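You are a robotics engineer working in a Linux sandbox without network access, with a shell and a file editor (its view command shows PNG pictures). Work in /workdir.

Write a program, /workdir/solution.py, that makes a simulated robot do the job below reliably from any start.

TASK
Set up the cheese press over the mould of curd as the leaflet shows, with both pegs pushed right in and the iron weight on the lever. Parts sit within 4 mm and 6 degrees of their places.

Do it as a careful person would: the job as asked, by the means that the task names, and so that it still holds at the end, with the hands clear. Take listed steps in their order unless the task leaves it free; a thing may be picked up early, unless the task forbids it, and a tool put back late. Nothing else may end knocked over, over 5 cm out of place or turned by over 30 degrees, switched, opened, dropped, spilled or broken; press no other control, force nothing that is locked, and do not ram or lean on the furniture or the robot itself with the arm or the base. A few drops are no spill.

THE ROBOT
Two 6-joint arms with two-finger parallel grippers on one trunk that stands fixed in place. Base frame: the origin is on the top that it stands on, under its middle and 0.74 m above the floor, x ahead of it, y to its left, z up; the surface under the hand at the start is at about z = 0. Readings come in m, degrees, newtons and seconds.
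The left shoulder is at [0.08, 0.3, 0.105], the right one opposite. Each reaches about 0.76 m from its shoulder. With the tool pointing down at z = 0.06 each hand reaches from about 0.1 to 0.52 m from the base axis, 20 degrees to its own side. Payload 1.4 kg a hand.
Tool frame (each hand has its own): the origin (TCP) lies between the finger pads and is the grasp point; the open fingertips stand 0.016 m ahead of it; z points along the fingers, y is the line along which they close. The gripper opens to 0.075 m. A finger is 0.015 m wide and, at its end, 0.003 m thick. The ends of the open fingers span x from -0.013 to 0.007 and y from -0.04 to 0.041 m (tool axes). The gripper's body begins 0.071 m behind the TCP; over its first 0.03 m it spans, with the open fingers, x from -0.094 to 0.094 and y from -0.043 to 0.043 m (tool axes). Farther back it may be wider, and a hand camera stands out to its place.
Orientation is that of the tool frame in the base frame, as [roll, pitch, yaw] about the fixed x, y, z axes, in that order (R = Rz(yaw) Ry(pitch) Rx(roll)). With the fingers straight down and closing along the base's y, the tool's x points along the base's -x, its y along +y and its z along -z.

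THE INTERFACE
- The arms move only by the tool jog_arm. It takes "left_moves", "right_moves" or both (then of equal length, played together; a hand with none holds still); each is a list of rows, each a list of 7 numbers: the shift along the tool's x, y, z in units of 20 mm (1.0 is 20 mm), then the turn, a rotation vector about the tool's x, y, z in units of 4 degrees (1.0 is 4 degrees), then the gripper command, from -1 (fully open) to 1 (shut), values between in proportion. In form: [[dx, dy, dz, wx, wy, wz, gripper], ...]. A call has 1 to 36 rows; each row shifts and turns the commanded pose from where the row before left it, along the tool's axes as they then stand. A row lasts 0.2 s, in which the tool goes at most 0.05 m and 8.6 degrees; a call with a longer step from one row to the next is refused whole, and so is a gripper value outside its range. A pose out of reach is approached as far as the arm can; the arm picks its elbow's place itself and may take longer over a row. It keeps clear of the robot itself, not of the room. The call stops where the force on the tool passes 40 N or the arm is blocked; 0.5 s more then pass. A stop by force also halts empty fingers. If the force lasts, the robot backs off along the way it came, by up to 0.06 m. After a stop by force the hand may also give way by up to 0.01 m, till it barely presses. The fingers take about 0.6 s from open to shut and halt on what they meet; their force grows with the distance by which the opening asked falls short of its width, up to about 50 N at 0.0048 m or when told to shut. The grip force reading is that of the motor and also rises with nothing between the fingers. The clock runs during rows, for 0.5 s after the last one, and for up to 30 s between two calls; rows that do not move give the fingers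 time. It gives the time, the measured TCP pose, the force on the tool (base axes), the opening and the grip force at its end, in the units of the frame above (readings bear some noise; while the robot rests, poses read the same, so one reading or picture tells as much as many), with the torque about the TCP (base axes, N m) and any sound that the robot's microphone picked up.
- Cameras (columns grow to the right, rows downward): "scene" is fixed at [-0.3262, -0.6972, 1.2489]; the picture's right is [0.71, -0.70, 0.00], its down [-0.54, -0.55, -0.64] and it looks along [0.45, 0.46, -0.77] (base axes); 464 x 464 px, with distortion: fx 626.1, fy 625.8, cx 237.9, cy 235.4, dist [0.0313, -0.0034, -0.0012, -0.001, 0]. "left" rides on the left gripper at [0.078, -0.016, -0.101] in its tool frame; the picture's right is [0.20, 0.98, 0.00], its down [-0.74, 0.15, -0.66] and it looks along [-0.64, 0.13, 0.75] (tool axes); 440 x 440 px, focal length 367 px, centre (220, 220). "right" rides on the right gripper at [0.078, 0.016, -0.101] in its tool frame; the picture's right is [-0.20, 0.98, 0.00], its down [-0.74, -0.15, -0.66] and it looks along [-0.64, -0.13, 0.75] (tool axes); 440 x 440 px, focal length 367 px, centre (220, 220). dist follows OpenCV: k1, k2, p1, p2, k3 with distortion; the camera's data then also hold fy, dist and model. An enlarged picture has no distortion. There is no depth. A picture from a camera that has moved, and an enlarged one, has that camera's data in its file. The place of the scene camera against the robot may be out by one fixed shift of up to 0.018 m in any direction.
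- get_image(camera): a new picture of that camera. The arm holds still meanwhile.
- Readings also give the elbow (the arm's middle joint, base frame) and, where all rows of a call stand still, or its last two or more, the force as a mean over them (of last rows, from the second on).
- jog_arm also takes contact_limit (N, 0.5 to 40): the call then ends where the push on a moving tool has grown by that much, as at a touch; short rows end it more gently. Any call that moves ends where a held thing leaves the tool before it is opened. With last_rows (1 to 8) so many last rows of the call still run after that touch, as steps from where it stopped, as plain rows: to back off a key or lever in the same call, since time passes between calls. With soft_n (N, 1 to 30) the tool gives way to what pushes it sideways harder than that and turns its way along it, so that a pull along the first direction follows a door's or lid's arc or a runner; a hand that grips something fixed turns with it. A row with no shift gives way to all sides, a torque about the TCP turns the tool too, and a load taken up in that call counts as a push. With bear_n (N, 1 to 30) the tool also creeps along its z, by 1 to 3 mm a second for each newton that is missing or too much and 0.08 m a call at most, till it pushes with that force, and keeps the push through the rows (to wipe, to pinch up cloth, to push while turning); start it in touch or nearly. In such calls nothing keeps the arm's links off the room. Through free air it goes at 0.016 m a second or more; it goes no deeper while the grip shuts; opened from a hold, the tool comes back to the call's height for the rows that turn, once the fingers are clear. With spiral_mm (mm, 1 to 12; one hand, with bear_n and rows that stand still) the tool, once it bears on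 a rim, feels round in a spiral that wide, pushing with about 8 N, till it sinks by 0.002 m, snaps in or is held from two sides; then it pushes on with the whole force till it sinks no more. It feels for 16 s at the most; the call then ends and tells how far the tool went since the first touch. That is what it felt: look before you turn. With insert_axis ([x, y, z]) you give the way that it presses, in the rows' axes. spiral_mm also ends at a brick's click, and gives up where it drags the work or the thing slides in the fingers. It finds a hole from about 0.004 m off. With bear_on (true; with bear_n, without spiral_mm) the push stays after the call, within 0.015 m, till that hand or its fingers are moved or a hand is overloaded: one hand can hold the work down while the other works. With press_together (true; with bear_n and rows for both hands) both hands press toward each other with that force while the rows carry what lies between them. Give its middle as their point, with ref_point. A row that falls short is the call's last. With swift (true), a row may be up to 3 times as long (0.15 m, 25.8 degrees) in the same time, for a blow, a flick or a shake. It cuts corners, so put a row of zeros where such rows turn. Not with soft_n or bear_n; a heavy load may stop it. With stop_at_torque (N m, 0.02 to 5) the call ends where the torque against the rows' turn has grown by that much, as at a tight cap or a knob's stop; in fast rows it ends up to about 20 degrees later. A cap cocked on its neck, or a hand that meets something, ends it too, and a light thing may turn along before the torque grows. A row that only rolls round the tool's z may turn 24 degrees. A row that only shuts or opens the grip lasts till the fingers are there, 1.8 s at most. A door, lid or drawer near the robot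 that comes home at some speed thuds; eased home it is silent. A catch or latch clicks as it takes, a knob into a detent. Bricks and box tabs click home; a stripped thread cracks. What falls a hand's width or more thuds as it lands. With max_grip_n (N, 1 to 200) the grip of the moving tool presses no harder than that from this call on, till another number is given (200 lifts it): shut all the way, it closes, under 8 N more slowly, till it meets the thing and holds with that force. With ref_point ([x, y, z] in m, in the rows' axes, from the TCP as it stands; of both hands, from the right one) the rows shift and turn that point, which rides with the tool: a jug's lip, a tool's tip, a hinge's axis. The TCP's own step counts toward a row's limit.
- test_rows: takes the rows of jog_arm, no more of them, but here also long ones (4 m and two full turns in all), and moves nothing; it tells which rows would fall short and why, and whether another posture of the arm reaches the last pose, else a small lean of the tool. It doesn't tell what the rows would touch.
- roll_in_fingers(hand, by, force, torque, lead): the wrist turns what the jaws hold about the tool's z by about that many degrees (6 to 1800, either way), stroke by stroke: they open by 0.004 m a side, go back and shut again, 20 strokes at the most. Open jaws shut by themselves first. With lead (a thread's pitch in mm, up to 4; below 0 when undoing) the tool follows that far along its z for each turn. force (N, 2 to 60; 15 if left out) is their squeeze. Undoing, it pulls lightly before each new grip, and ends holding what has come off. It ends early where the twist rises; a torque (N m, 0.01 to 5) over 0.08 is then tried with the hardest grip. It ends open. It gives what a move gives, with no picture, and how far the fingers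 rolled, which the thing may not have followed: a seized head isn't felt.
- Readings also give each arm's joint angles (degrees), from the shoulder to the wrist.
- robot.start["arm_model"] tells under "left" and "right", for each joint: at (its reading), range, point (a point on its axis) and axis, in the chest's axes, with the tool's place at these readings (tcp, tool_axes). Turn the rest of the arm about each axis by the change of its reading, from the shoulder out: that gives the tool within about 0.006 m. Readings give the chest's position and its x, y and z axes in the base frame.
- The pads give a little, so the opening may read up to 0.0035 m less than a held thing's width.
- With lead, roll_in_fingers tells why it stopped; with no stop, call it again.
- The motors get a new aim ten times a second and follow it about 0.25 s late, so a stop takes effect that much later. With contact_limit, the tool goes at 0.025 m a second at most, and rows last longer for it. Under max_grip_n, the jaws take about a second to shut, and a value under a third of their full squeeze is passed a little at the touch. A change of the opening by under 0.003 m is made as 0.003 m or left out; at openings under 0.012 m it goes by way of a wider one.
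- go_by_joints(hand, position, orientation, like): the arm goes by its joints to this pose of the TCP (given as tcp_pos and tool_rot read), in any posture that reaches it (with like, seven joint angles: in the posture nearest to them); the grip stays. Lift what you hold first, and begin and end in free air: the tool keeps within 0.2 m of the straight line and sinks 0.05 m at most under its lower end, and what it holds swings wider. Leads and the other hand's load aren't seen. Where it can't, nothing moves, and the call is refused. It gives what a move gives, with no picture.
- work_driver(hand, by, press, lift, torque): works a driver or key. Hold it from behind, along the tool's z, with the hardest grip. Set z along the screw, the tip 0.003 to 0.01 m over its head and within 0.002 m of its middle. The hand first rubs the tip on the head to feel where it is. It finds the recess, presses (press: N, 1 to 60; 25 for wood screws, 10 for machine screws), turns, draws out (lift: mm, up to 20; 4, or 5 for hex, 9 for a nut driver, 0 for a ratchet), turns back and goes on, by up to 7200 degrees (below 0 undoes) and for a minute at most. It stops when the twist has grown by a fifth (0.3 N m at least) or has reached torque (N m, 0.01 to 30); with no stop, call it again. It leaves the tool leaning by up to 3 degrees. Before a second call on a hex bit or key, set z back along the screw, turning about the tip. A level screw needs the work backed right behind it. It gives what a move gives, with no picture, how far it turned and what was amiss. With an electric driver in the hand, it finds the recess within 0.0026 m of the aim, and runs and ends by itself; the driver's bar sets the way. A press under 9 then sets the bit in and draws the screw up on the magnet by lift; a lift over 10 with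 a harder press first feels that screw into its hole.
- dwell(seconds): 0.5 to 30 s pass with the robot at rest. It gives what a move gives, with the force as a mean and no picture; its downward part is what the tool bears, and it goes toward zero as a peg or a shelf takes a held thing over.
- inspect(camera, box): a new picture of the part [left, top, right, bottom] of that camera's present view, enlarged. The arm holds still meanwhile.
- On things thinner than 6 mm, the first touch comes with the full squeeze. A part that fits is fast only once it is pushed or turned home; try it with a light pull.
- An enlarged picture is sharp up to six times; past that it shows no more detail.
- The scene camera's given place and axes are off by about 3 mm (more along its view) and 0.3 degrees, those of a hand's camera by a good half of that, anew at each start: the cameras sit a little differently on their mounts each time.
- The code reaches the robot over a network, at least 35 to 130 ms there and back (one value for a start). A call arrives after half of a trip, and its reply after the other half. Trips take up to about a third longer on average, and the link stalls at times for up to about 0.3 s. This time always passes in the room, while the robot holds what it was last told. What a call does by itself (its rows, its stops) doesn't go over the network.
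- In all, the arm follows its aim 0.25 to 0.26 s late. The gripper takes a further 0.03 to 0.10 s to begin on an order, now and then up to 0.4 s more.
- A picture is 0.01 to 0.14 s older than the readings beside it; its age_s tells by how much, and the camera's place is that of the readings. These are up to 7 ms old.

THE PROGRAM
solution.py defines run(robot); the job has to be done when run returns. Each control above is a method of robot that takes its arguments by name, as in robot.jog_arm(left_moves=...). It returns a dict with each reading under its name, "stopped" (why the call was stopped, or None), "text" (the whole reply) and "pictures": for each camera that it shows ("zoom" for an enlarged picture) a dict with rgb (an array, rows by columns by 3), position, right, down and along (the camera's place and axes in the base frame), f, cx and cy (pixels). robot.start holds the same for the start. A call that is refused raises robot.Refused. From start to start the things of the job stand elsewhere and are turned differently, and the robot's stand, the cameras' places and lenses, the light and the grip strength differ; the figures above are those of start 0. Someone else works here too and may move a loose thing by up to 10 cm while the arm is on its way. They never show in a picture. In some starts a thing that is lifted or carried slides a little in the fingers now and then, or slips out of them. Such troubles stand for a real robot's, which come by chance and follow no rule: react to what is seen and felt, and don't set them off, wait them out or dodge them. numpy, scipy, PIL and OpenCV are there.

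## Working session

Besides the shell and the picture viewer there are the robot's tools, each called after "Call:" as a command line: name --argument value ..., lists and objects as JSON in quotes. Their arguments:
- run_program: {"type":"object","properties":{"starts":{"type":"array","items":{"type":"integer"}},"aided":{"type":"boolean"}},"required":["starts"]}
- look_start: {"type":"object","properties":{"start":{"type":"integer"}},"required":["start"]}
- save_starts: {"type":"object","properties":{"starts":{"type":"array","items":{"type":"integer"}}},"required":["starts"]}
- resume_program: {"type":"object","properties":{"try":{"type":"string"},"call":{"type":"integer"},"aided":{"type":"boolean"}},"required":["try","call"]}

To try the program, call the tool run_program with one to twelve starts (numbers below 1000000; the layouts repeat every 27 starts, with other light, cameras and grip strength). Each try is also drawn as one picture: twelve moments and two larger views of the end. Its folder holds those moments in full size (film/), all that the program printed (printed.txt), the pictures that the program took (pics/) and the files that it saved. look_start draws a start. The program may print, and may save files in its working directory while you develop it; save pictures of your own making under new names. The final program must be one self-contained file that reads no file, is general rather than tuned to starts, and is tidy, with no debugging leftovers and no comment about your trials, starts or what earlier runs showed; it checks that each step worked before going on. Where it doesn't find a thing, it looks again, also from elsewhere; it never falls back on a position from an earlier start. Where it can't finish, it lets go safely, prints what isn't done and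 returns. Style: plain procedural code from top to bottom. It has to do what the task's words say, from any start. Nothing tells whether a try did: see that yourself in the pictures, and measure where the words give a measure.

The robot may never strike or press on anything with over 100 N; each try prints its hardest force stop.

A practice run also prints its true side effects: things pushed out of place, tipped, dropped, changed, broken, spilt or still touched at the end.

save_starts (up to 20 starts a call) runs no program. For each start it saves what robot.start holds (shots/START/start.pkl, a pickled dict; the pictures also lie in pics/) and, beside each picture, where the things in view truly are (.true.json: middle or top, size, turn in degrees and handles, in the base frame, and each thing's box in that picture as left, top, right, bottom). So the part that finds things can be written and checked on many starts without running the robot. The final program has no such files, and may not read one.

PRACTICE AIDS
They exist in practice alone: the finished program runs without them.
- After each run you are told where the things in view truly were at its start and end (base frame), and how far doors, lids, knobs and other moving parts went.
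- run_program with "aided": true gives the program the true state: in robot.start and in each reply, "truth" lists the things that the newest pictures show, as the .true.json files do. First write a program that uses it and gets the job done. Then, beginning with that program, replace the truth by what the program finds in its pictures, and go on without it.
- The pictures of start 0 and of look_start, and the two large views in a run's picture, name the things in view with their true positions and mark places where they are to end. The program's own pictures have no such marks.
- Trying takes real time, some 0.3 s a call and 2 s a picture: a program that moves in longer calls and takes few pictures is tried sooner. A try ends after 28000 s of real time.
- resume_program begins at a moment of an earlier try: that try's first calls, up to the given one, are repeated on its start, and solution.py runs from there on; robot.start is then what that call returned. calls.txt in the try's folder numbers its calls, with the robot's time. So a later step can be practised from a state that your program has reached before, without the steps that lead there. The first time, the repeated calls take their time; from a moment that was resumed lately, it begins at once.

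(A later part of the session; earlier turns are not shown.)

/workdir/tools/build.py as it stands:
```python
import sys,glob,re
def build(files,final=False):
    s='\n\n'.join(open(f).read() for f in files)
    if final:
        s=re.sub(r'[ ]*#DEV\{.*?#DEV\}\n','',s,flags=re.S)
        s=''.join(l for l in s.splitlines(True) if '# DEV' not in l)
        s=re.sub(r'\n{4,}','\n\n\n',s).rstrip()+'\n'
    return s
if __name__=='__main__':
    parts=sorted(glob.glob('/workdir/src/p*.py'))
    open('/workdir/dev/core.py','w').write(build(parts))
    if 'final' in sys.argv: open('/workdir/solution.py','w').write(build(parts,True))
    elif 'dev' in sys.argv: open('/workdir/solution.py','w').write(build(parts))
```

```bash
cd /workdir; cat src/p8b_search.py
```

```text
# ---------------------------------------------------------------- searching pictures

# Lightness, red against blue and red against green, less the table's; and their spreads.
TONES = {"wood": ((0.05, 0.73, 0.35), (0.4, 0.16, 0.07)), "dark": ((-0.47, 0.48, 0.3), (0.3, 0.16, 0.09)),
         "pale": ((0.5, 0.52, 0.17), (0.4, 0.17, 0.08)), "white": ((0.7, 0.22, 0.06), (0.3, 0.24, 0.08)),
         "paper": ((0.85, 0.05, 0.02), (0.35, 0.15, 0.08)), "steel": ((0.4, 0.05, 0.02), (0.7, 0.1, 0.05)),
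         "iron": ((-0.5, 0.06, 0.04), (0.3, 0.1, 0.06)), "red": ((0, 1.05, 1), (0.5, 0.4, 0.35)),
         "cream": ((0.6, 0.4, 0.11), (0.4, 0.17, 0.08)),
         "blue": ((0.1, -0.6, -0.23), (0.5, 0.25, 0.18))}


# The most distinct things come first, and holders before what they hold.
SEARCH_ORDER = ("base", "mould", "leaflet", *POSTS, "peg block", "rack", "lever", "cradle", "rail",
                "dish", "follower", "weight", "ram", "long peg", "short peg")
TABLE_AREA = ((0.36, 0), (0.38, 0.9))
CELLS = np.mgrid[0.03:0.72:0.04, -0.88:0.9:0.04, 0.02:0.03].reshape(3, -1).T
NOTHING = {"match": 0, "share": 0, "worth": 0}
FOUND, DOUBTED, SURE = 0.3, 0.2, 0.3
# How far a search goes: things as they usually stand, also lying over, or fallen anyhow.
USUAL, LYING, FALLEN = range(3)
# The turn that leaves a thing's outline much the same.
RIVALS = {"base": np.pi, "lever": np.pi, "drilled post": np.pi / 2, "plain post": np.pi / 2}


def grounded(name, T):
    """A thing's pose, shifted so that it touches the table with its middle over the origin."""
    return moved(T, -np.r_[apply(T, MIDDLE[name])[:2], apply(T, CORNERS[name])[:, 2].min()])


def rests(name):
    """The ways in which a thing can lie on a flat top, the usual one first; long sides along x."""
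    side, edge = spin(1, np.pi / 2), spin(0, np.pi / 2)
    turns = [np.eye(4)]
    if "post" in name:
        turns += [side, edge @ side]
    elif name == "lever":
        turns += [spin(1, 2.3 * DEG), edge @ spin(2, 2.3 * DEG), inverse(edge) @ spin(2, -2.3 * DEG)]
    elif name in ("long peg", "short peg", "ram"):
        turns += [resting_pose(name)]
    elif name in ("rail", "weight", "follower", "mould"):
        turns += [spin(1, 134 * DEG) if name == "follower" else edge]
    poses = [grounded(name, T) for T in turns]
    if name == "lever":
        poses[0] = moved(poses[0], 0.0052 * UP)
    return poses


def leaning(name, pitches, rolls=()):
    """The ways in which a thing lies with one end or one side up on something."""
    poses = rests(name)[name not in UPRIGHT + ("rail",):][:2]
    tilts = [(1, pitch) for pitch in pitches] + [(0, roll) for roll in rolls if name not in ROUND]
    return [grounded(name, spin(axis, sign * tilt * DEG) @ T)
            for T in poses for axis, tilt in tilts for sign in (-1, 1)]


def pixel_grid(view, step):
    return np.mgrid[2:view["size"] - 2:step, 2:view["size"] - 2:step].reshape(2, -1).T


def tinted(w, view):
    """Adds to a view its tones less those of the table."""
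    camera, uv = where(w, CAMERAS[view["camera"]]), pixel_grid(view, 8)
    rays = rays_through(view, uv)
    depth, stuff, _ = cast(seen_from(camera, scenery(w, view["camera"])), rays)
    off_middle = np.linalg.norm(apply(camera, rays * depth[:, None]) - (0.35, 0, 0), axis=1)
    u, v = uv[np.argsort(off_middle + 9 * (stuff != "table"))[:sum(stuff == "table") * 2 // 3 + 1]].T
    table = np.median(view["tones"][v, u], 0)
    return dict(view, tints=view["tones"] - np.clip(table, (0, -0.1, -0.05), (9, 0.22, 0.11)))


def likeness(tints, *stuffs):
    """How well colours suit any of these stuffs."""
    misses = [(((tints - TONES[stuff][0]) / TONES[stuff][1]) ** 2).sum(-1) for stuff in stuffs]
    return np.exp(-np.min(misses, 0) / 4)


def fresh_colour(view, name, known):
    """How well each pixel suits a thing; less where a known thing accounts for it as well."""
    colour, uv = likeness(view["tints"], SHAPES[name][0]["stuff"]), pixel_grid(view, 4)
    stuffs, usual = cast(known, rays_through(view, uv))[1], np.zeros(colour.shape, np.float32)
    for stuff in set(stuffs) & set(TONES):
        u, v = uv[stuffs == stuff].T
        usual[v, u] = likeness(view["tints"][v, u], stuff) > 0.8 * colour[v, u]
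    return colour * (1 - 0.3 * cv2.dilate(usual, np.ones((4, 4))))


def inner_points(name):
    balls = part_balls(name)[:len(part_balls(name)) if "peg" not in name else 3]
    return balls[np.linspace(0, len(balls) - 1, 16).astype(int), :3]


def rarity(marks, whole):
    """Weights that make each direction of an outline count alike, its ends as much as its sides."""
    ways, all_ways = (m["normal"] * np.where(m["outline"], m["outward"], 1)[:, None] for m in (marks, whole))
    return marks["length"] / (np.exp(6 * (ways @ all_ways.T - 1)) @ whole["length"] + 0.03 * whole["length"].sum())


def candidates(w, view, name, poses, area):
    """Scores and poses of a thing that rests in one of these poses within an area (middle and
    half size); the best first, and no two alike."""
    camera = where(w, CAMERAS[view["camera"]])
    known = seen_from(camera, scenery(w, view["camera"], name))
    back, inner, colour = inverse(camera), inner_points(name), fresh_colour(view, name, known)
    grid = pixel_grid(view, 2)
    spread = 9 + int(view["f"] / 50)
    grid = grid[cv2.dilate(cv2.blur(colour, (3, 3)), np.ones((spread, spread)))[grid[:, 1], grid[:, 0]] > 0.5]
    rays, tiles = rays_through(view, grid), grid * 5 // view["size"] @ (1, 5)
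    found = []
    for rest in poses:
        depth = (apply(rest, MIDDLE[name])[2] - camera[2, 3]) / np.minimum(rays @ camera[2, :3], -1e-3)
        places = apply(camera, rays * depth[:, None]) * [1, 1, 0]
        possible = (depth > 0.1) & (abs(places[:, :2] - area[0]) < area[1]).all(1)
        possible[possible] = depth[possible] < cast(known, rays[possible])[0]
        reach = np.linalg.norm(apply(rest, CORNERS[name])[:, :2], axis=1).max()
        for tile in np.unique(tiles[possible]):
            group = possible & (tiles == tile)
            centre, size = places[group].mean(0), reach * view["f"] / depth[group].mean()
            blur = 2 if size < 30 else 3 if size < 80 else 5
            offsets = (places[group] - centre)[::1 + blur // 2, None] @ camera[:3, :3]
            count = 1 if name in ROUND and rest[2, 2] > 0.99 else int(max(2 * size / blur, 24))
            for heading in spin(2, np.arange(count) * 2 * np.pi / count):
                T = moved(heading @ rest, centre)
                uv = np.clip(pixels(view, apply(back @ T, inner) + offsets) + 0.5, 0, view["size"] - 1).astype(int)
                tint = colour[uv[..., 1], uv[..., 0]].mean(1)
                near = np.flatnonzero(tint > 0.3)
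                marks = len(near) and edge_marks(view, name, back @ T, [("table", TABLE, back)], 30, True)
                if marks and len(marks["X"]) >= 12:
                    marks["kind"] *= apply(rest, CORNERS[name])[:, 2].min() < 0.02
                    support = edge_support(view, marks, pixels(view, marks["X"] + offsets[near]), blur)
                    score = tint[near] * np.average(support, 1, rarity(marks, marks) ** 0.5)
                    found.append((score.max(), moved(T, camera[:3, :3] @ offsets[near[score.argmax()], 0])))
    return sorted(found, key=lambda pair: -pair[0])


def unlike(found, name, count, far, turn):
    """The first few of the (score, pose) pairs that lie or are turned this far apart."""
    kept, middle = [], shift(*MIDDLE[name])
    for _, T in found:
        if len(kept) < count and all(np.greater(gap(T @ middle, U @ middle), (far, turn)).any() for U in kept):
            kept.append(T)
    return kept


def draft(w):
    """A copy of what is known, to try a guess on."""
    return dict(w, frames=dict(w["frames"]), cov=w["cov"].copy(), errors=dict(w["errors"]))


def aimed(w, camera, name, T):
    """A draft in which a camera sees the middle of a thing where it would be at T."""
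    w = draft(w)
    seen, slope, _ = relative(w, CAMERAS[camera], name)
    middle, wanted = (apply(U, MIDDLE[name]) for U in (seen, inverse(where(w, CAMERAS[camera])) @ T))
    rows = np.vstack([pixel_motion({"f": middle[2] / 0.004}, seen, middle[None])[0].T,
< truncated lines 196-225 >
...tch a view and what
    share of its outline shows; the match is worth less if that is under the wanted share."""
    dev_record(w, view, name)  # DEV
    fit, parent = fit_in(w, view, name, 0), w["frames"][name][0]
    if not fit or fit["length"] < 150:
        return NOTHING
    believe(w, view, name, fit)
    camera = where(w, CAMERAS[view["camera"]])
    others = seen_from(camera, scenery(w, view["camera"], name))
    T, uv = inverse(camera) @ where(w, name), pixel_grid(view, 5)
    holder = [item for item in others if item[0] in ("table", parent)]
    shown, whole = ({key: value[marks["outline"]] for key, value in marks.items()} for marks in
                    (edge_marks(view, name, T, others, 150), edge_marks(view, name, T, holder, 150, True)))
    _, stuff, owner = cast(others + [(name, SHAPES[name], T)], rays_through(view, uv))
    u, v = uv[(owner == name) & (stuff == SHAPES[name][0]["stuff"])].T
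    if len(u) < 20 or min(len(shown["X"]), len(whole["X"])) < 12 or clashes(w, name):
        return NOTHING
    weights = rarity(shown, whole)
    support = np.average(edge_support(view, shown, pixels(view, shown["X"]), 2), None, weights)
    stuffs = ("wood", "dark") if name in POSTS else (SHAPES[name][0]["stuff"],)
    tint = min(likeness(view["tints"][v, u], *stuffs).mean() / 0.55, 1)
    share = min(weights.sum() / rarity(whole, whole).sum(), 1)
    match = (fit["quality"] - 0.1 * max(fit["surprise"] - 3.5, 0)) * max(support, 0) * tint
    match *= 0.6 if gripped_in_vain(w, name) else 1
    dev_weigh(w, view, name, fit, match, support, tint, share)  # DEV
    return {"match": match, "share": share, "worth": match * min(share / wanted, 1), "draft": w,
            "tint": np.median(view["tints"][v, u], 0)}


def best_of(guesses):
    return max(guesses, key=lambda guess: guess["worth"], default=NOTHING)


def close_up(w, camera, name):
    """An enlarged view of where a thing is thought to be; None if it wouldn't show."""
    square = window(w, camera, name, CORNERS[name])
    if square and marks_due(w, camera, square, name)["length"].sum() > 150:
        return tinted(w, snap(w, camera, square))
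    return None


def homes(w, name):
    """Drafts with a thing in each of the places that are made for it."""
    places = []
    if name == "cradle" and "lever" in w["frames"]:
        lever = where(w, "lever")
        heading = spin(2, np.arctan2(lever[1, 0], lever[0, 0]))
        places = [("room", shift(*lever[:2, 3]) @ heading, doubt((8, 1, 0.5), (0.2, 0.2, 1)))]
    elif name == "lever" and "cradle" in w["frames"]:
        places = [("room", where(w, "cradle") @ spin(2, turn) @ rests(name)[0], doubt((8, 1, 1), (0.5, 0.3, 1)))
                  for turn in (0, np.pi)]
    elif name == "ram":
        places = [("rack", shift(x, 0, 0.004), doubt(1, 1.5)) for x in (0.07, 0, -0.07)]
    elif name in ("long peg", "short peg"):
        places = [("peg block", spin(2, turn) @ peg_seat(x, -45, 30), doubt((1, 1, 3), (2, 2, 0)))
                  for turn in (0, np.pi) for x in (-30, 30)]
    if name == w["step"] and name in w["gripped"] and SEATS[name][0] in w["frames"]:
        anchor = SEATS[name][0]
        lefts = (0, HALF_WAY) if name == "long peg" else (0, 0.015) if name == "short peg" else (0,)
        places += [(anchor, inverse(where(w, anchor)) @ before_seat(w, name, left), doubt(4, 2)) for left in lefts]
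    drafts = []
    for parent, T, spread in places:
        if parent == "room" or parent in w["frames"]:
            drafts.append(draft(w))
            set_frame(drafts[-1], name, parent, T, spread)
    return drafts


def guesses(w, view, name, level):
    """Weighs the places where a thing may be in a view: its homes, the table, the top of the
    base, and leaning or lying on other things."""
    camera, poses = view["camera"], rests(name)
    for version in homes(w, name):
        close = close_up(version, camera, name)
        yield [weigh(version, close, name, 0.25)] if close else []
    raised = [moved(T, 0.046 * UP) for T in poses]
    searches = [] if level == USUAL and name in ("ram", "long peg", "short peg") else [(poses[:1], TABLE_AREA)]
    if level == LYING and name in SEATS and "base" in w["frames"]:
        searches += [(raised, (where(w, "base")[:2, 3], 0.17))]
    if level >= LYING:
        searches += [(poses[1:], TABLE_AREA)]
    if level == FALLEN:
        searches += [(some, TABLE_AREA) for some in (raised, leaning(name, [22]), leaning(name, [45, 68], [30]))]
    for poses, area in searches:
        found = [pair for pair in candidates(w, view, name, poses, area) if pair[0] > 0.14]
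        for T in unlike(found, name, 3, 0.04, np.inf):
            close, middle = close_up(supposing(w, camera, name, T, LYING), camera, name), apply(T, MIDDLE[name])
            near = candidates(w, close, name, poses, (middle[:2], 0.03)) if close else []
            yield [weigh(supposing(w, camera, name, U, level), close, name) for U in unlike(near, name, 4, 0.01, 0.3)]


def accept(w, name, guess):
    w.update({key: guess["draft"][key] for key in ("frames", "cov", "errors")})
    w["tints"].setdefault(name, []).append(guess["tint"])


def find_in(w, camera, names, level):
    """Searches a camera's view for things; tells which were found."""
    view, found = tinted(w, snap(w, camera)), []
    for name in names:
        best = NOTHING
        for some in guesses(w, view, name, level):
            best = best_of([best] + some)
            if best["worth"] > 1.5 * FOUND:
                break
        note(w, "find", camera, name, float(best["worth"]), dev_error(best["draft"], name) if best["worth"] else "")  # DEV
        if best["worth"] > FOUND:
            accept(w, name, best)
            w["faith"][name], w["lead"][name] = min(best["worth"] - DOUBTED, 0.7 * SURE), 0.02
            found.append(name)
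        elif best["worth"] > 0.1 and best["match"] > DOUBTED:
            w["hints"].append(apply(where(best["draft"], name), MIDDLE[name]))
    return found


def nearness(point, reach):
    return np.exp(-((CELLS - point)[:, :2] ** 2).sum(1) / reach ** 2)


def still_unseen(w, camera, unseen, spot):
    """How much each cell of the table is worth another look, after a look toward a spot."""
    hidden = 0.9 - 0.7 * nearness(spot, 0.15)
    unseen = unseen * np.where(in_sight(w, camera, CELLS), 0.5 if camera == "scene" else 0.25, hidden)
    while w["hints"]:
        near = nearness(w["hints"].pop(), 0.1)
        unseen += 2 * unseen.max() * near * 0.2 ** w["hinted"]
        w["hinted"] += near
    return unseen / unseen.max()


def forget(w, name):
    """Drops a thing that isn't where it was thought to be, unless it is a part of what is built."""
    if w["done"] and name in w["done"] + ["base"]:
        return
    for other, (parent, _) in list(w["frames"].items()):
        if parent == name:
            forget(w, other)
    for key in ("frames", "tints", "faith"):
        w[key].pop(name)


def turned_round(w, name):
    """A draft with a thing turned the other way that it may seem to stand."""
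    w, middle = draft(w), shift(*MIDDLE[name])
    rehang(w, name, w["frames"][name][0], wobble(w, name, 1), middle @ spin(2, RIVALS[name]) @ inverse(middle))
    return w


def confirm(w, camera, name):
    """Checks a find from another side, and forgets one that isn't there."""
    view, T = close_up(w, camera, name), where(w, name)
    if view is None:
        return
    middle, about = apply(T, MIDDLE[name]), adjoint(shift(*-MIDDLE[name]))[:3]
    blur = np.sqrt(np.trace(about @ relative(w, CAMERAS[camera], name)[2] @ about.T))
    drafts = [draft(w)]
    if blur > 0.012:
        found = candidates(w, view, name, [moved(T, -middle * [1, 1, 0])], (middle[:2], 2 * blur + 0.02))
        found = [(score, U) for score, U in found if gap(T, U)[1] < 12 * DEG and score > 0.16]
        drafts = [aimed(w, camera, name, U) for U in unlike(found, name, 3, 0.015, np.inf)]
    rivals = [turned_round(version, name) for version in drafts if name in RIVALS]
    guess, rival = (best_of([weigh(version, view, name) for version in some]) for some in (drafts, rivals))
    if guess["match"] < 1.5 * FOUND and guess["share"] > 0.4 and blur < 0.012:
        version = draft(w)
        loosen(version, name, wobble(w, name, 4))
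        freer = weigh(version, view, name)
        guess = freer if freer["match"] > guess["match"] + 0.15 else guess
    if rivals:
        w["lead"][name] += (guess["match"] - rival["match"]) * min(guess["share"], rival["share"]) ** 2
        if w["lead"][name] < 0:
            guess, w["lead"][name] = rival, -w["lead"][name]
    if guess["worth"] > FOUND if blur > 0.012 else guess["match"] > DOUBTED + 0.05:
        accept(w, name, guess)
    elif blur > 0.012:
        return
    w["faith"][name] = min(w["faith"][name] + (guess["match"] - DOUBTED) * guess["share"] ** 2, 2 * SURE)
    note(w, "confirm", camera, name, float(guess["match"]), float(guess["share"]), blur / MM, "faith", w["faith"][name], w["lead"][name])  # DEV
    if w["faith"][name] < 0:
        forget(w, name)


def look_from_above(w, points, weights):
    """Takes a hand's camera high over the points that weigh most, and checks all that it sees."""
    near = np.exp(-((points[:, None] - points) ** 2).sum(-1) / 0.15 ** 2)
    spot = points[np.argmax(near @ weights * weights ** 0.2)]
    hand = overlook(w, spot, points, weights)
    for name in SEARCH_ORDER:
        if name in w["frames"] and name not in w["astray"] and not holder_of(w, name):
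            confirm(w, hand, name)
    return hand, spot


def missing(w):
    return [name for name in SEARCH_ORDER if name not in w["frames"]]


def sort_posts(w):
    """Names the posts by their wood: the drilled one is the darker."""
    drilled, plain = (np.mean(w["tints"][post], 0) @ (1, 3, -3) if post in w["frames"] else 0.85 for post in POSTS)
    note(w, "POSTS", drilled, plain)  # DEV
    if drilled > plain:
        names = dict(zip(POSTS, POSTS[::-1]))
        for key in ("frames", "block", "tints", "faith", "lead"):
            w[key] = {names.get(name, name): value for name, value in w[key].items()}


def tour(w, looks, level):
    """Looks over the table till each thing is found and has been seen from more than one side."""
    find_in(w, "scene", missing(w), level)
    unseen, patience = still_unseen(w, "scene", 1, np.zeros(3)), dict.fromkeys(SEARCH_ORDER, 1.0)
    for _ in range(looks):
        sort_posts(w)
        unsure = [name for name in SEARCH_ORDER if w["faith"].get(name, 1) < SURE and patience[name] > 0.3]
        note(w, "TOUR", unsure, missing(w))  # DEV
        if not unsure and not missing(w):
            break
        middle = np.mean([T[1, 3] for _, T in things(w)] + [0])
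        points = np.vstack([CELLS] + [apply(where(w, name), inner_points(name) * (1.1, 1.1, 1)) for name in unsure])
        weights = np.r_[unseen * np.exp(-((CELLS[:, 1] - middle) / 0.62) ** 4) * bool(missing(w)),
                        np.repeat([2 * patience[name] for name in unsure], 16)]
        hand, spot = look_from_above(w, points, weights)
        for name, seen in zip(unsure, in_sight(w, hand, points[len(CELLS):]).reshape(-1, 16)):
            patience[name] *= 0.95 - 0.35 * seen.mean()
        for name in find_in(w, hand, missing(w), level):
            patience[name] = 1.0
            confirm(w, "scene", name)
        unseen = still_unseen(w, hand, unseen, spot)


def find_all(w):
    """Finds the things: first as they usually stand, then however they may lie."""
    tour(w, 7, USUAL)
    tour(w, 22, LYING)
    sort_posts(w)
    sideways = np.concatenate([apply(T, CORNERS[name])[:, 1] for name, T in things(w)] + [[0]])
    w["span"] = sideways.min(), sideways.max()
    w["cov"] *= 2


def survey(w, name, looks):
    """Measures a thing with the free hands' cameras from so many sides, or more till it is sure
    to be there; False if it isn't."""
    w["floor"] = 0.0
    for hand in sorted(2 * HANDS, key=lambda hand: gap(shift(*shoulder(hand)), where(w, name))[0]):
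        if name in w["frames"] and not w["held"][hand] and (looks > 0 or w["faith"][name] < SURE):
            make_way(w, hand)
            if watch(w, hand, [name], CORNERS[name], lead_doubt(w, name, MIDDLE[name], "room", 0)):
                confirm(w, hand, name)
                look_round(w, hand)
                looks -= 1
    return w["faith"].get(name, 0) > 0.8 * SURE


def find_anew(w, camera, name):
    """Searches a camera's view for a thing, and keeps the find only if other views bear it out."""
    if not find_in(w, camera, [name], FALLEN):
        return False
    sure = survey(w, name, 2)
    if not sure and name in w["frames"]:
        forget(w, name)
    return sure


def swung(w, name, angle):
    """A draft in which a held thing has swung about the line along which the fingers close."""
    w, (hand, T) = draft(w), w["frames"][name]
    w["frames"][name] = (hand, spin(1, angle) @ T)
    loosen(w, name, wobble(w, name, 4))
    return w


def sits_as_before(w, name):
    """Checks how a held thing sits in the fingers; False if it has left them, or is found to have swung."""
    if not holds(w, holder_of(w, name)):
        return False
    loosen(w, name, wobble(w, name, 0.7))
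    seen = [look(w, camera, [name], slides=ANY_SLIDE) for camera in CAMERAS]
    if any(seen) and False not in seen:
        return True
    views = [tinted(w, snap(w, camera)) for camera in CAMERAS]
    angles = sorted(np.arange(-88, 89, 8) * DEG, key=abs)
    tries = [[weigh(swung(w, name, angle), view, name, 0.25) for view in views] for angle in angles]
    worths = [sum(guess["worth"] for guess in some) for some in tries]
    best = best_of(tries[np.argmax(worths)])
    note(w, "SWUNG?", name, seen, angles[np.argmax(worths)] / DEG, np.array(worths) * 10)  # DEV
    if best["worth"] < FOUND or max(worths) < worths[0] + 0.15:
        return True
    accept(w, name, best)
    hand, T = w["frames"][name]
    w["load"][hand] = (NEWTONS[name], apply(T, MIDDLE[name]))
    return False


def seek(w, name):
    """Looks for a thing that isn't where it was: from where the cameras are, then from above."""
    note(w, "SEEK", name)  # DEV
    middle = where(w, name)[:3, 3] if name in w["frames"] else (0.36, 0, 0)
    unseen, w["hinted"] = 1 / (1 + (np.linalg.norm((CELLS - middle)[:, :2], axis=1) / 0.15) ** 3), 0
    if any(find_anew(w, camera, name) for camera in CAMERAS):
        return True
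    for attempt in range(14):
        for hand in HANDS:
            if not w["held"][hand] and where(w, hand)[2, 3] < TALLEST:
                rise(w, hand)
        w["floor"], camera = TALLEST, "scene"
        if attempt:
            camera, spot = look_from_above(w, CELLS, unseen)
        else:
            for hand in HANDS:
                make_way(w, hand)
        if find_anew(w, camera, name):
            return True
        unseen = still_unseen(w, camera, unseen, spot if attempt else np.zeros(3))
    w["floor"] = 0.0
    return False
```

```bash
cd /workdir; rm -f dev/RESUME dev/DROP dev/OFFSET; python3 tools/build.py final; diff bak/final_B.py solution.py && echo SAME; python3 tools/lint.py solution.py; wc -l solution.py; grep -n "DEV\|dev_\|note(" solution.py | head; ps aux | grep python | head
```

```text
SAME
undefined send refusal
undefined run trouble
unused: ['run']
2989 solution.py
agent    19979  0.0  0.0   4320  2676 ?        S    15:14   0:00 grep python
```

Call:
run_program --starts '[211,212,213,214,215,216]'

```text
start 211: the program ran to its end; ended at 1631 s after 1327 calls; force stops 0; side effects: none; picture: runs/038_start211/film.png
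truly, at the start (base frame, m): cheese press base middle [0.304, 0.287, 0.027], turned -91.0 degrees; whey dish middle [0.114, 0.445, 0.009], turned 161.0 degrees; cheese mould middle [0.45, 0.491, 0.036], turned -117.0 degrees; round follower middle [0.105, 0.619, 0.019], turned 89.0 degrees; drilled post middle [0.226, 0.042, 0.119], turned -50.0 degrees; plain post middle [0.577, 0.034, 0.119], turned 58.0 degrees; guide rail middle [0.169, -0.11, 0.008], turned 142.0 degrees; square ram middle [0.458, -0.15, 0.047], turned -90.0 degrees; press lever middle [0.488, 0.25, 0.038], turned -90.0 degrees; iron weight middle [0.477, 0.614, 0.017], turned -8.0 degrees; long peg middle [0.332, 0.0, 0.03], turned -90.0 degrees; leaflet middle [0.644, 0.496, 0.133], turned -89.0 degrees; comb frame middle [0.403, -0.716, 0.056], turned -90.0 degrees
truly, at the end (base frame, m): cheese press base middle [0.304, 0.287, 0.027], turned -91.0 degrees; whey dish middle [0.306, 0.343, 0.055], turned 29.0 degrees; cheese mould middle [0.306, 0.341, 0.086], turned -140.0 degrees; round follower middle [0.305, 0.341, 0.117], turned 59.0 degrees; drilled post middle [0.308, 0.417, 0.137], turned 88.0 degrees; plain post middle [0.304, 0.267, 0.136], turned 88.0 degrees; guide rail middle [0.305, 0.342, 0.174], turned -92.0 degrees; square ram middle [0.306, 0.342, 0.179], turned -91.0 degrees; press lever middle [0.304, 0.285, 0.239], turned -92.0 degrees; iron weight middle [0.3, 0.146, 0.257], turned -70.0 degrees; long peg middle [0.28, 0.418, 0.031], turned -91.0 degrees; short peg middle [0.302, 0.417, 0.234], turned -92.0 degrees; leaflet middle [0.644, 0.496, 0.133], turned -89.0 degrees
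The press is set up.

start 212: the program ran to its end; ended at 1704 s after 1344 calls; force stops 0; side effects: none; picture: runs/038_start212/film.png
truly, at the start (base frame, m): cheese press base middle [0.353, -0.21, 0.027], turned -85.0 degrees; whey dish middle [0.216, 0.07, 0.009], turned -121.0 degrees; cheese mould middle [0.467, 0.07, 0.036], turned -130.0 degrees; round follower middle [0.334, 0.24, 0.019], turned -69.0 degrees; drilled post middle [0.589, -0.333, 0.119], turned 29.0 degrees; plain post middle [0.201, -0.603, 0.119], turned 110.0 degrees; guide rail middle [0.146, -0.438, 0.008], turned 90.0 degrees; square ram middle [0.458, -0.65, 0.047], turned -90.0 degrees; press lever middle [0.488, -0.25, 0.038], turned -90.0 degrees; iron weight middle [0.365, 0.123, 0.017], turned -86.0 degrees; long peg middle [0.332, -0.5, 0.03], turned -90.0 degrees; short peg middle [0.311, -0.56, 0.031], turned -90.0 degrees; leaflet middle [0.654, 0.058, 0.133], turned -92.0 degrees
truly, at the end (base frame, m): cheese press base middle [0.354, -0.21, 0.027], turned -85.0 degrees; whey dish middle [0.348, -0.156, 0.055], turned 6.0 degrees; cheese mould middle [0.35, -0.156, 0.086], turned -149.0 degrees; round follower middle [0.35, -0.155, 0.117], turned -164.0 degrees; drilled post middle [0.343, -0.081, 0.137], turned 95.0 degrees; plain post middle [0.355, -0.23, 0.136], turned 94.0 degrees; guide rail middle [0.349, -0.156, 0.174], turned 95.0 degrees; square ram middle [0.349, -0.155, 0.179], turned -86.0 degrees; press lever middle [0.354, -0.214, 0.239], turned -85.0 degrees; iron weight middle [0.365, -0.352, 0.257], turned -128.0 degrees; long peg middle [0.317, -0.082, 0.031], turned -85.0 degrees; short peg middle [0.337,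 -0.083, 0.234], turned 94.0 degrees
The press is set up.

start 213: the program ran to its end; ended at 1709 s after 1330 calls; force stops 0; side effects: none; picture: runs/038_start213/film.png
truly, at the start (base frame, m): cheese press base middle [0.303, -0.195, 0.027], turned 59.0 degrees; whey dish middle [0.161, 0.102, 0.009], turned -154.0 degrees; cheese mould middle [0.451, 0.171, 0.036], turned 42.0 degrees; round follower middle [0.227, 0.282, 0.019], turned 178.0 degrees; drilled post middle [0.355, -0.648, 0.119], turned -98.0 degrees; plain post middle [0.551, -0.267, 0.119], turned -92.0 degrees; guide rail middle [0.164, -0.586, 0.008], turned -110.0 degrees; square ram middle [0.458, -0.55, 0.047], turned -90.0 degrees; press lever middle [0.488, -0.15, 0.038], turned -90.0 degrees; iron weight middle [0.34, 0.191, 0.017], turned 152.0 degrees; long peg middle [0.332, -0.4, 0.03], turned -90.0 degrees; short peg middle [0.311, -0.46, 0.031], turned -90.0 degrees; leaflet middle [0.653, 0.178, 0.133], turned -94.0 degrees
truly, at the end (base frame, m): cheese press base middle [0.334, -0.172, 0.027], turned -69.0 degrees; whey dish middle [0.314, -0.121, 0.055], turned 29.0 degrees; cheese mould middle [0.314, -0.119, 0.086], turned -6.0 degrees; round follower middle [0.314, -0.119, 0.117], turned 84.0 degrees; drilled post middle [0.288, -0.051, 0.137], turned -69.0 degrees; plain post middle [0.341, -0.191, 0.136], turned -69.0 degrees; guide rail middle [0.314, -0.121, 0.174], turned 111.0 degrees; square ram middle [0.314, -0.12, 0.179], turned -69.0 degrees; press lever middle [0.336, -0.175, 0.239], turned -69.0 degrees; iron weight middle [0.385, -0.304, 0.257], turned 113.0 degrees; long peg middle [0.262, -0.06, 0.031], turned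 -69.0 degrees; short peg middle [0.282, -0.054, 0.234], turned -69.0 degrees
The press is set up.

start 214: the program ran to its end; ended at 1963 s after 1375 calls; force stops 0; side effects: none; picture: runs/038_start214/film.png
truly, at the start (base frame, m): cheese press base middle [0.372, -0.178, 0.027], turned -94.0 degrees; whey dish middle [0.165, -0.083, 0.009], turned -84.0 degrees; cheese mould middle [0.37, 0.079, 0.036], turned 80.0 degrees; round follower middle [0.143, 0.113, 0.019], turned 137.0 degrees; drilled post middle [0.349, -0.66, 0.119], turned -110.0 degrees; plain post middle [0.163, -0.329, 0.119], turned -109.0 degrees; guide rail middle [0.151, -0.477, 0.008], turned -168.0 degrees; square ram middle [0.458, -0.55, 0.047], turned -90.0 degrees; press lever middle [0.488, -0.15, 0.038], turned -90.0 degrees; iron weight middle [0.449, 0.216, 0.017], turned 167.0 degrees; long peg middle [0.332, -0.4, 0.03], turned -90.0 degrees; short peg middle [0.311, -0.46, 0.031], turned -90.0 degrees; leaflet middle [0.636, 0.12, 0.133], turned -91.0 degrees
truly, at the end (base frame, m): cheese press base middle [0.372, -0.178, 0.027], turned -94.0 degrees; whey dish middle [0.376, -0.122, 0.055], turned 80.0 degrees; cheese mould middle [0.376, -0.124, 0.086], turned 70.0 degrees; round follower middle [0.376, -0.125, 0.117], turned 94.0 degrees; drilled post middle [0.381, -0.049, 0.137], turned -94.0 degrees; plain post middle [0.371, -0.198, 0.136], turned -94.0 degrees; guide rail middle [0.376, -0.124, 0.174], turned -94.0 degrees; square ram middle [0.376, -0.124, 0.179], turned -94.0 degrees; press lever middle [0.373, -0.182, 0.239], turned -93.0 degrees; iron weight middle [0.364, -0.321, 0.257], turned -123.0 degrees; long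 peg middle [0.354, -0.046, 0.031], turned -94.0 degrees; short peg middle [0.374, -0.05, 0.234], turned 86.0 degrees
The press is set up.

start 215: the program ran to its end; ended at 1986 s after 1465 calls; force stops 0; side effects: none; picture: runs/038_start215/film.png
truly, at the start (base frame, m): cheese press base middle [0.346, -0.173, 0.027], turned -81.0 degrees; whey dish middle [0.135, 0.035, 0.009], turned -144.0 degrees; cheese mould middle [0.381, 0.076, 0.036], turned 1.0 degrees; round follower middle [0.29, 0.225, 0.019], turned 82.0 degrees; drilled post middle [0.623, -0.208, 0.119], turned -36.0 degrees; plain post middle [0.548, -0.571, 0.119], turned 171.0 degrees; guide rail middle [0.162, -0.595, 0.008], turned 134.0 degrees; square ram middle [0.458, -0.55, 0.047], turned -90.0 degrees; press lever middle [0.488, -0.15, 0.038], turned -90.0 degrees; iron weight middle [0.408, 0.256, 0.017], turned 54.0 degrees; long peg middle [0.332, -0.4, 0.03], turned -90.0 degrees; short peg middle [0.311, -0.46, 0.031], turned -90.0 degrees; leaflet middle [0.652, 0.089, 0.133], turned -92.0 degrees
truly, at the end (base frame, m): cheese press base middle [0.346, -0.173, 0.027], turned -81.0 degrees; whey dish middle [0.337, -0.119, 0.055], turned 8.0 degrees; cheese mould middle [0.338, -0.119, 0.086], turned -14.0 degrees; round follower middle [0.338, -0.12, 0.117], turned 22.0 degrees; drilled post middle [0.325, -0.045, 0.137], turned -81.0 degrees; plain post middle [0.349, -0.193, 0.136], turned -81.0 degrees; guide rail middle [0.338, -0.119, 0.174], turned 99.0 degrees; square ram middle [0.338, -0.119, 0.179], turned -81.0 degrees; press lever middle [0.347, -0.177, 0.239], turned -81.0 degrees; iron weight middle [0.369, -0.314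, 0.257], turned 109.0 degrees; long peg middle [0.299, -0.049, 0.031], turned -81.0 degrees; short peg middle [0.319, -0.047, 0.234], turned -81.0 degrees
The press is set up.

start 216: the program ran to its end; ended at 1494 s after 1184 calls; force stops 0; side effects: none; picture: runs/038_start216/film.png
truly, at the start (base frame, m): cheese press base middle [0.175, 0.005, 0.027], turned 93.0 degrees; whey dish middle [0.356, 0.131, 0.009], turned -147.0 degrees; cheese mould middle [0.456, 0.338, 0.036], turned -144.0 degrees; round follower middle [0.239, 0.465, 0.019], turned 89.0 degrees; drilled post middle [0.54, -0.214, 0.119], turned -86.0 degrees; guide rail middle [0.239, -0.422, 0.008], turned 85.0 degrees; square ram middle [0.458, -0.35, 0.047], turned -90.0 degrees; press lever middle [0.488, 0.05, 0.038], turned -90.0 degrees; iron weight middle [0.189, 0.377, 0.017], turned 128.0 degrees; long peg middle [0.332, -0.2, 0.03], turned -90.0 degrees; short peg middle [0.311, -0.26, 0.031], turned -90.0 degrees; leaflet middle [0.653, 0.373, 0.133], turned -96.0 degrees
truly, at the end (base frame, m): cheese press base middle [0.274, -0.05, 0.027], turned 180.0 degrees; whey dish middle [0.329, -0.051, 0.055], turned 163.0 degrees; cheese mould middle [0.33, -0.051, 0.086], turned 164.0 degrees; round follower middle [0.329, -0.05, 0.117], turned 0.0 degrees; drilled post middle [0.404, -0.05, 0.137], turned 0.0 degrees; plain post middle [0.254, -0.05, 0.136], turned 0.0 degrees; guide rail middle [0.329, -0.05, 0.174], turned 180.0 degrees; square ram middle [0.329, -0.05, 0.179], turned 0.0 degrees; press lever middle [0.272, -0.05, 0.239], turned 180.0 degrees; iron weight middle [0.132, -0.05, 0.257], turned -53.0 degrees; long peg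 middle [0.404, -0.024, 0.031], turned -180.0 degrees; short peg middle [0.404, -0.045, 0.234], turned 180.0 degrees
The press is set up.
```

```bash
cd /workdir; diff bak/final_B.py solution.py && echo SAME; ls runs/038_start211; ls runs/038_start211/film; for d in runs/035_start20[6-9] runs/035_start210 runs/038_*; do echo "== $d"; cat $d/printed.txt | head -5; wc -l < $d/calls.txt; done; head -20 runs/038_start211/calls.txt | cut -c1-200
```

```text
SAME
calls.txt
film
film.png
pics
printed.txt
solution.py
00_0s.png
01_51s.png
02_103s.png
03_144s.png
04_231s.png
05_382s.png
06_590s.png
07_771s.png
08_950s.png
09_1109s.png
10_1370s.png
11_1631s.png
== runs/035_start206
The press is set up.
1020
== runs/035_start207
The press is set up.
1302
== runs/035_start208
The press is set up.
1250
== runs/035_start209
The press is set up.
1564
== runs/035_start210
The press is set up.
1277
== runs/038_start211
The press is set up.
1327
== runs/038_start212
The press is set up.
1344
== runs/038_start213
The press is set up.
1330
== runs/038_start214
The press is set up.
1375
== runs/038_start215
The press is set up.
1465
== runs/038_start216
The press is set up.
1184
1 4.4 s jog_arm
2 8.7 s jog_arm
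3 8.8 s test_rows
4 12.3 s jog_arm
5 12.4 s test_rows
6 15.7 s jog_arm
7 15.8 s inspect
8 16.2 s inspect
9 16.8 s inspect
10 17.9 s inspect
11 18.5 s inspect
12 19.0 s inspect
13 20.0 s inspect
14 20.6 s inspect
15 21.3 s inspect
16 21.9 s inspect
17 22.5 s inspect
18 23.3 s inspect
19 23.9 s inspect
20 24.3 s inspect
```

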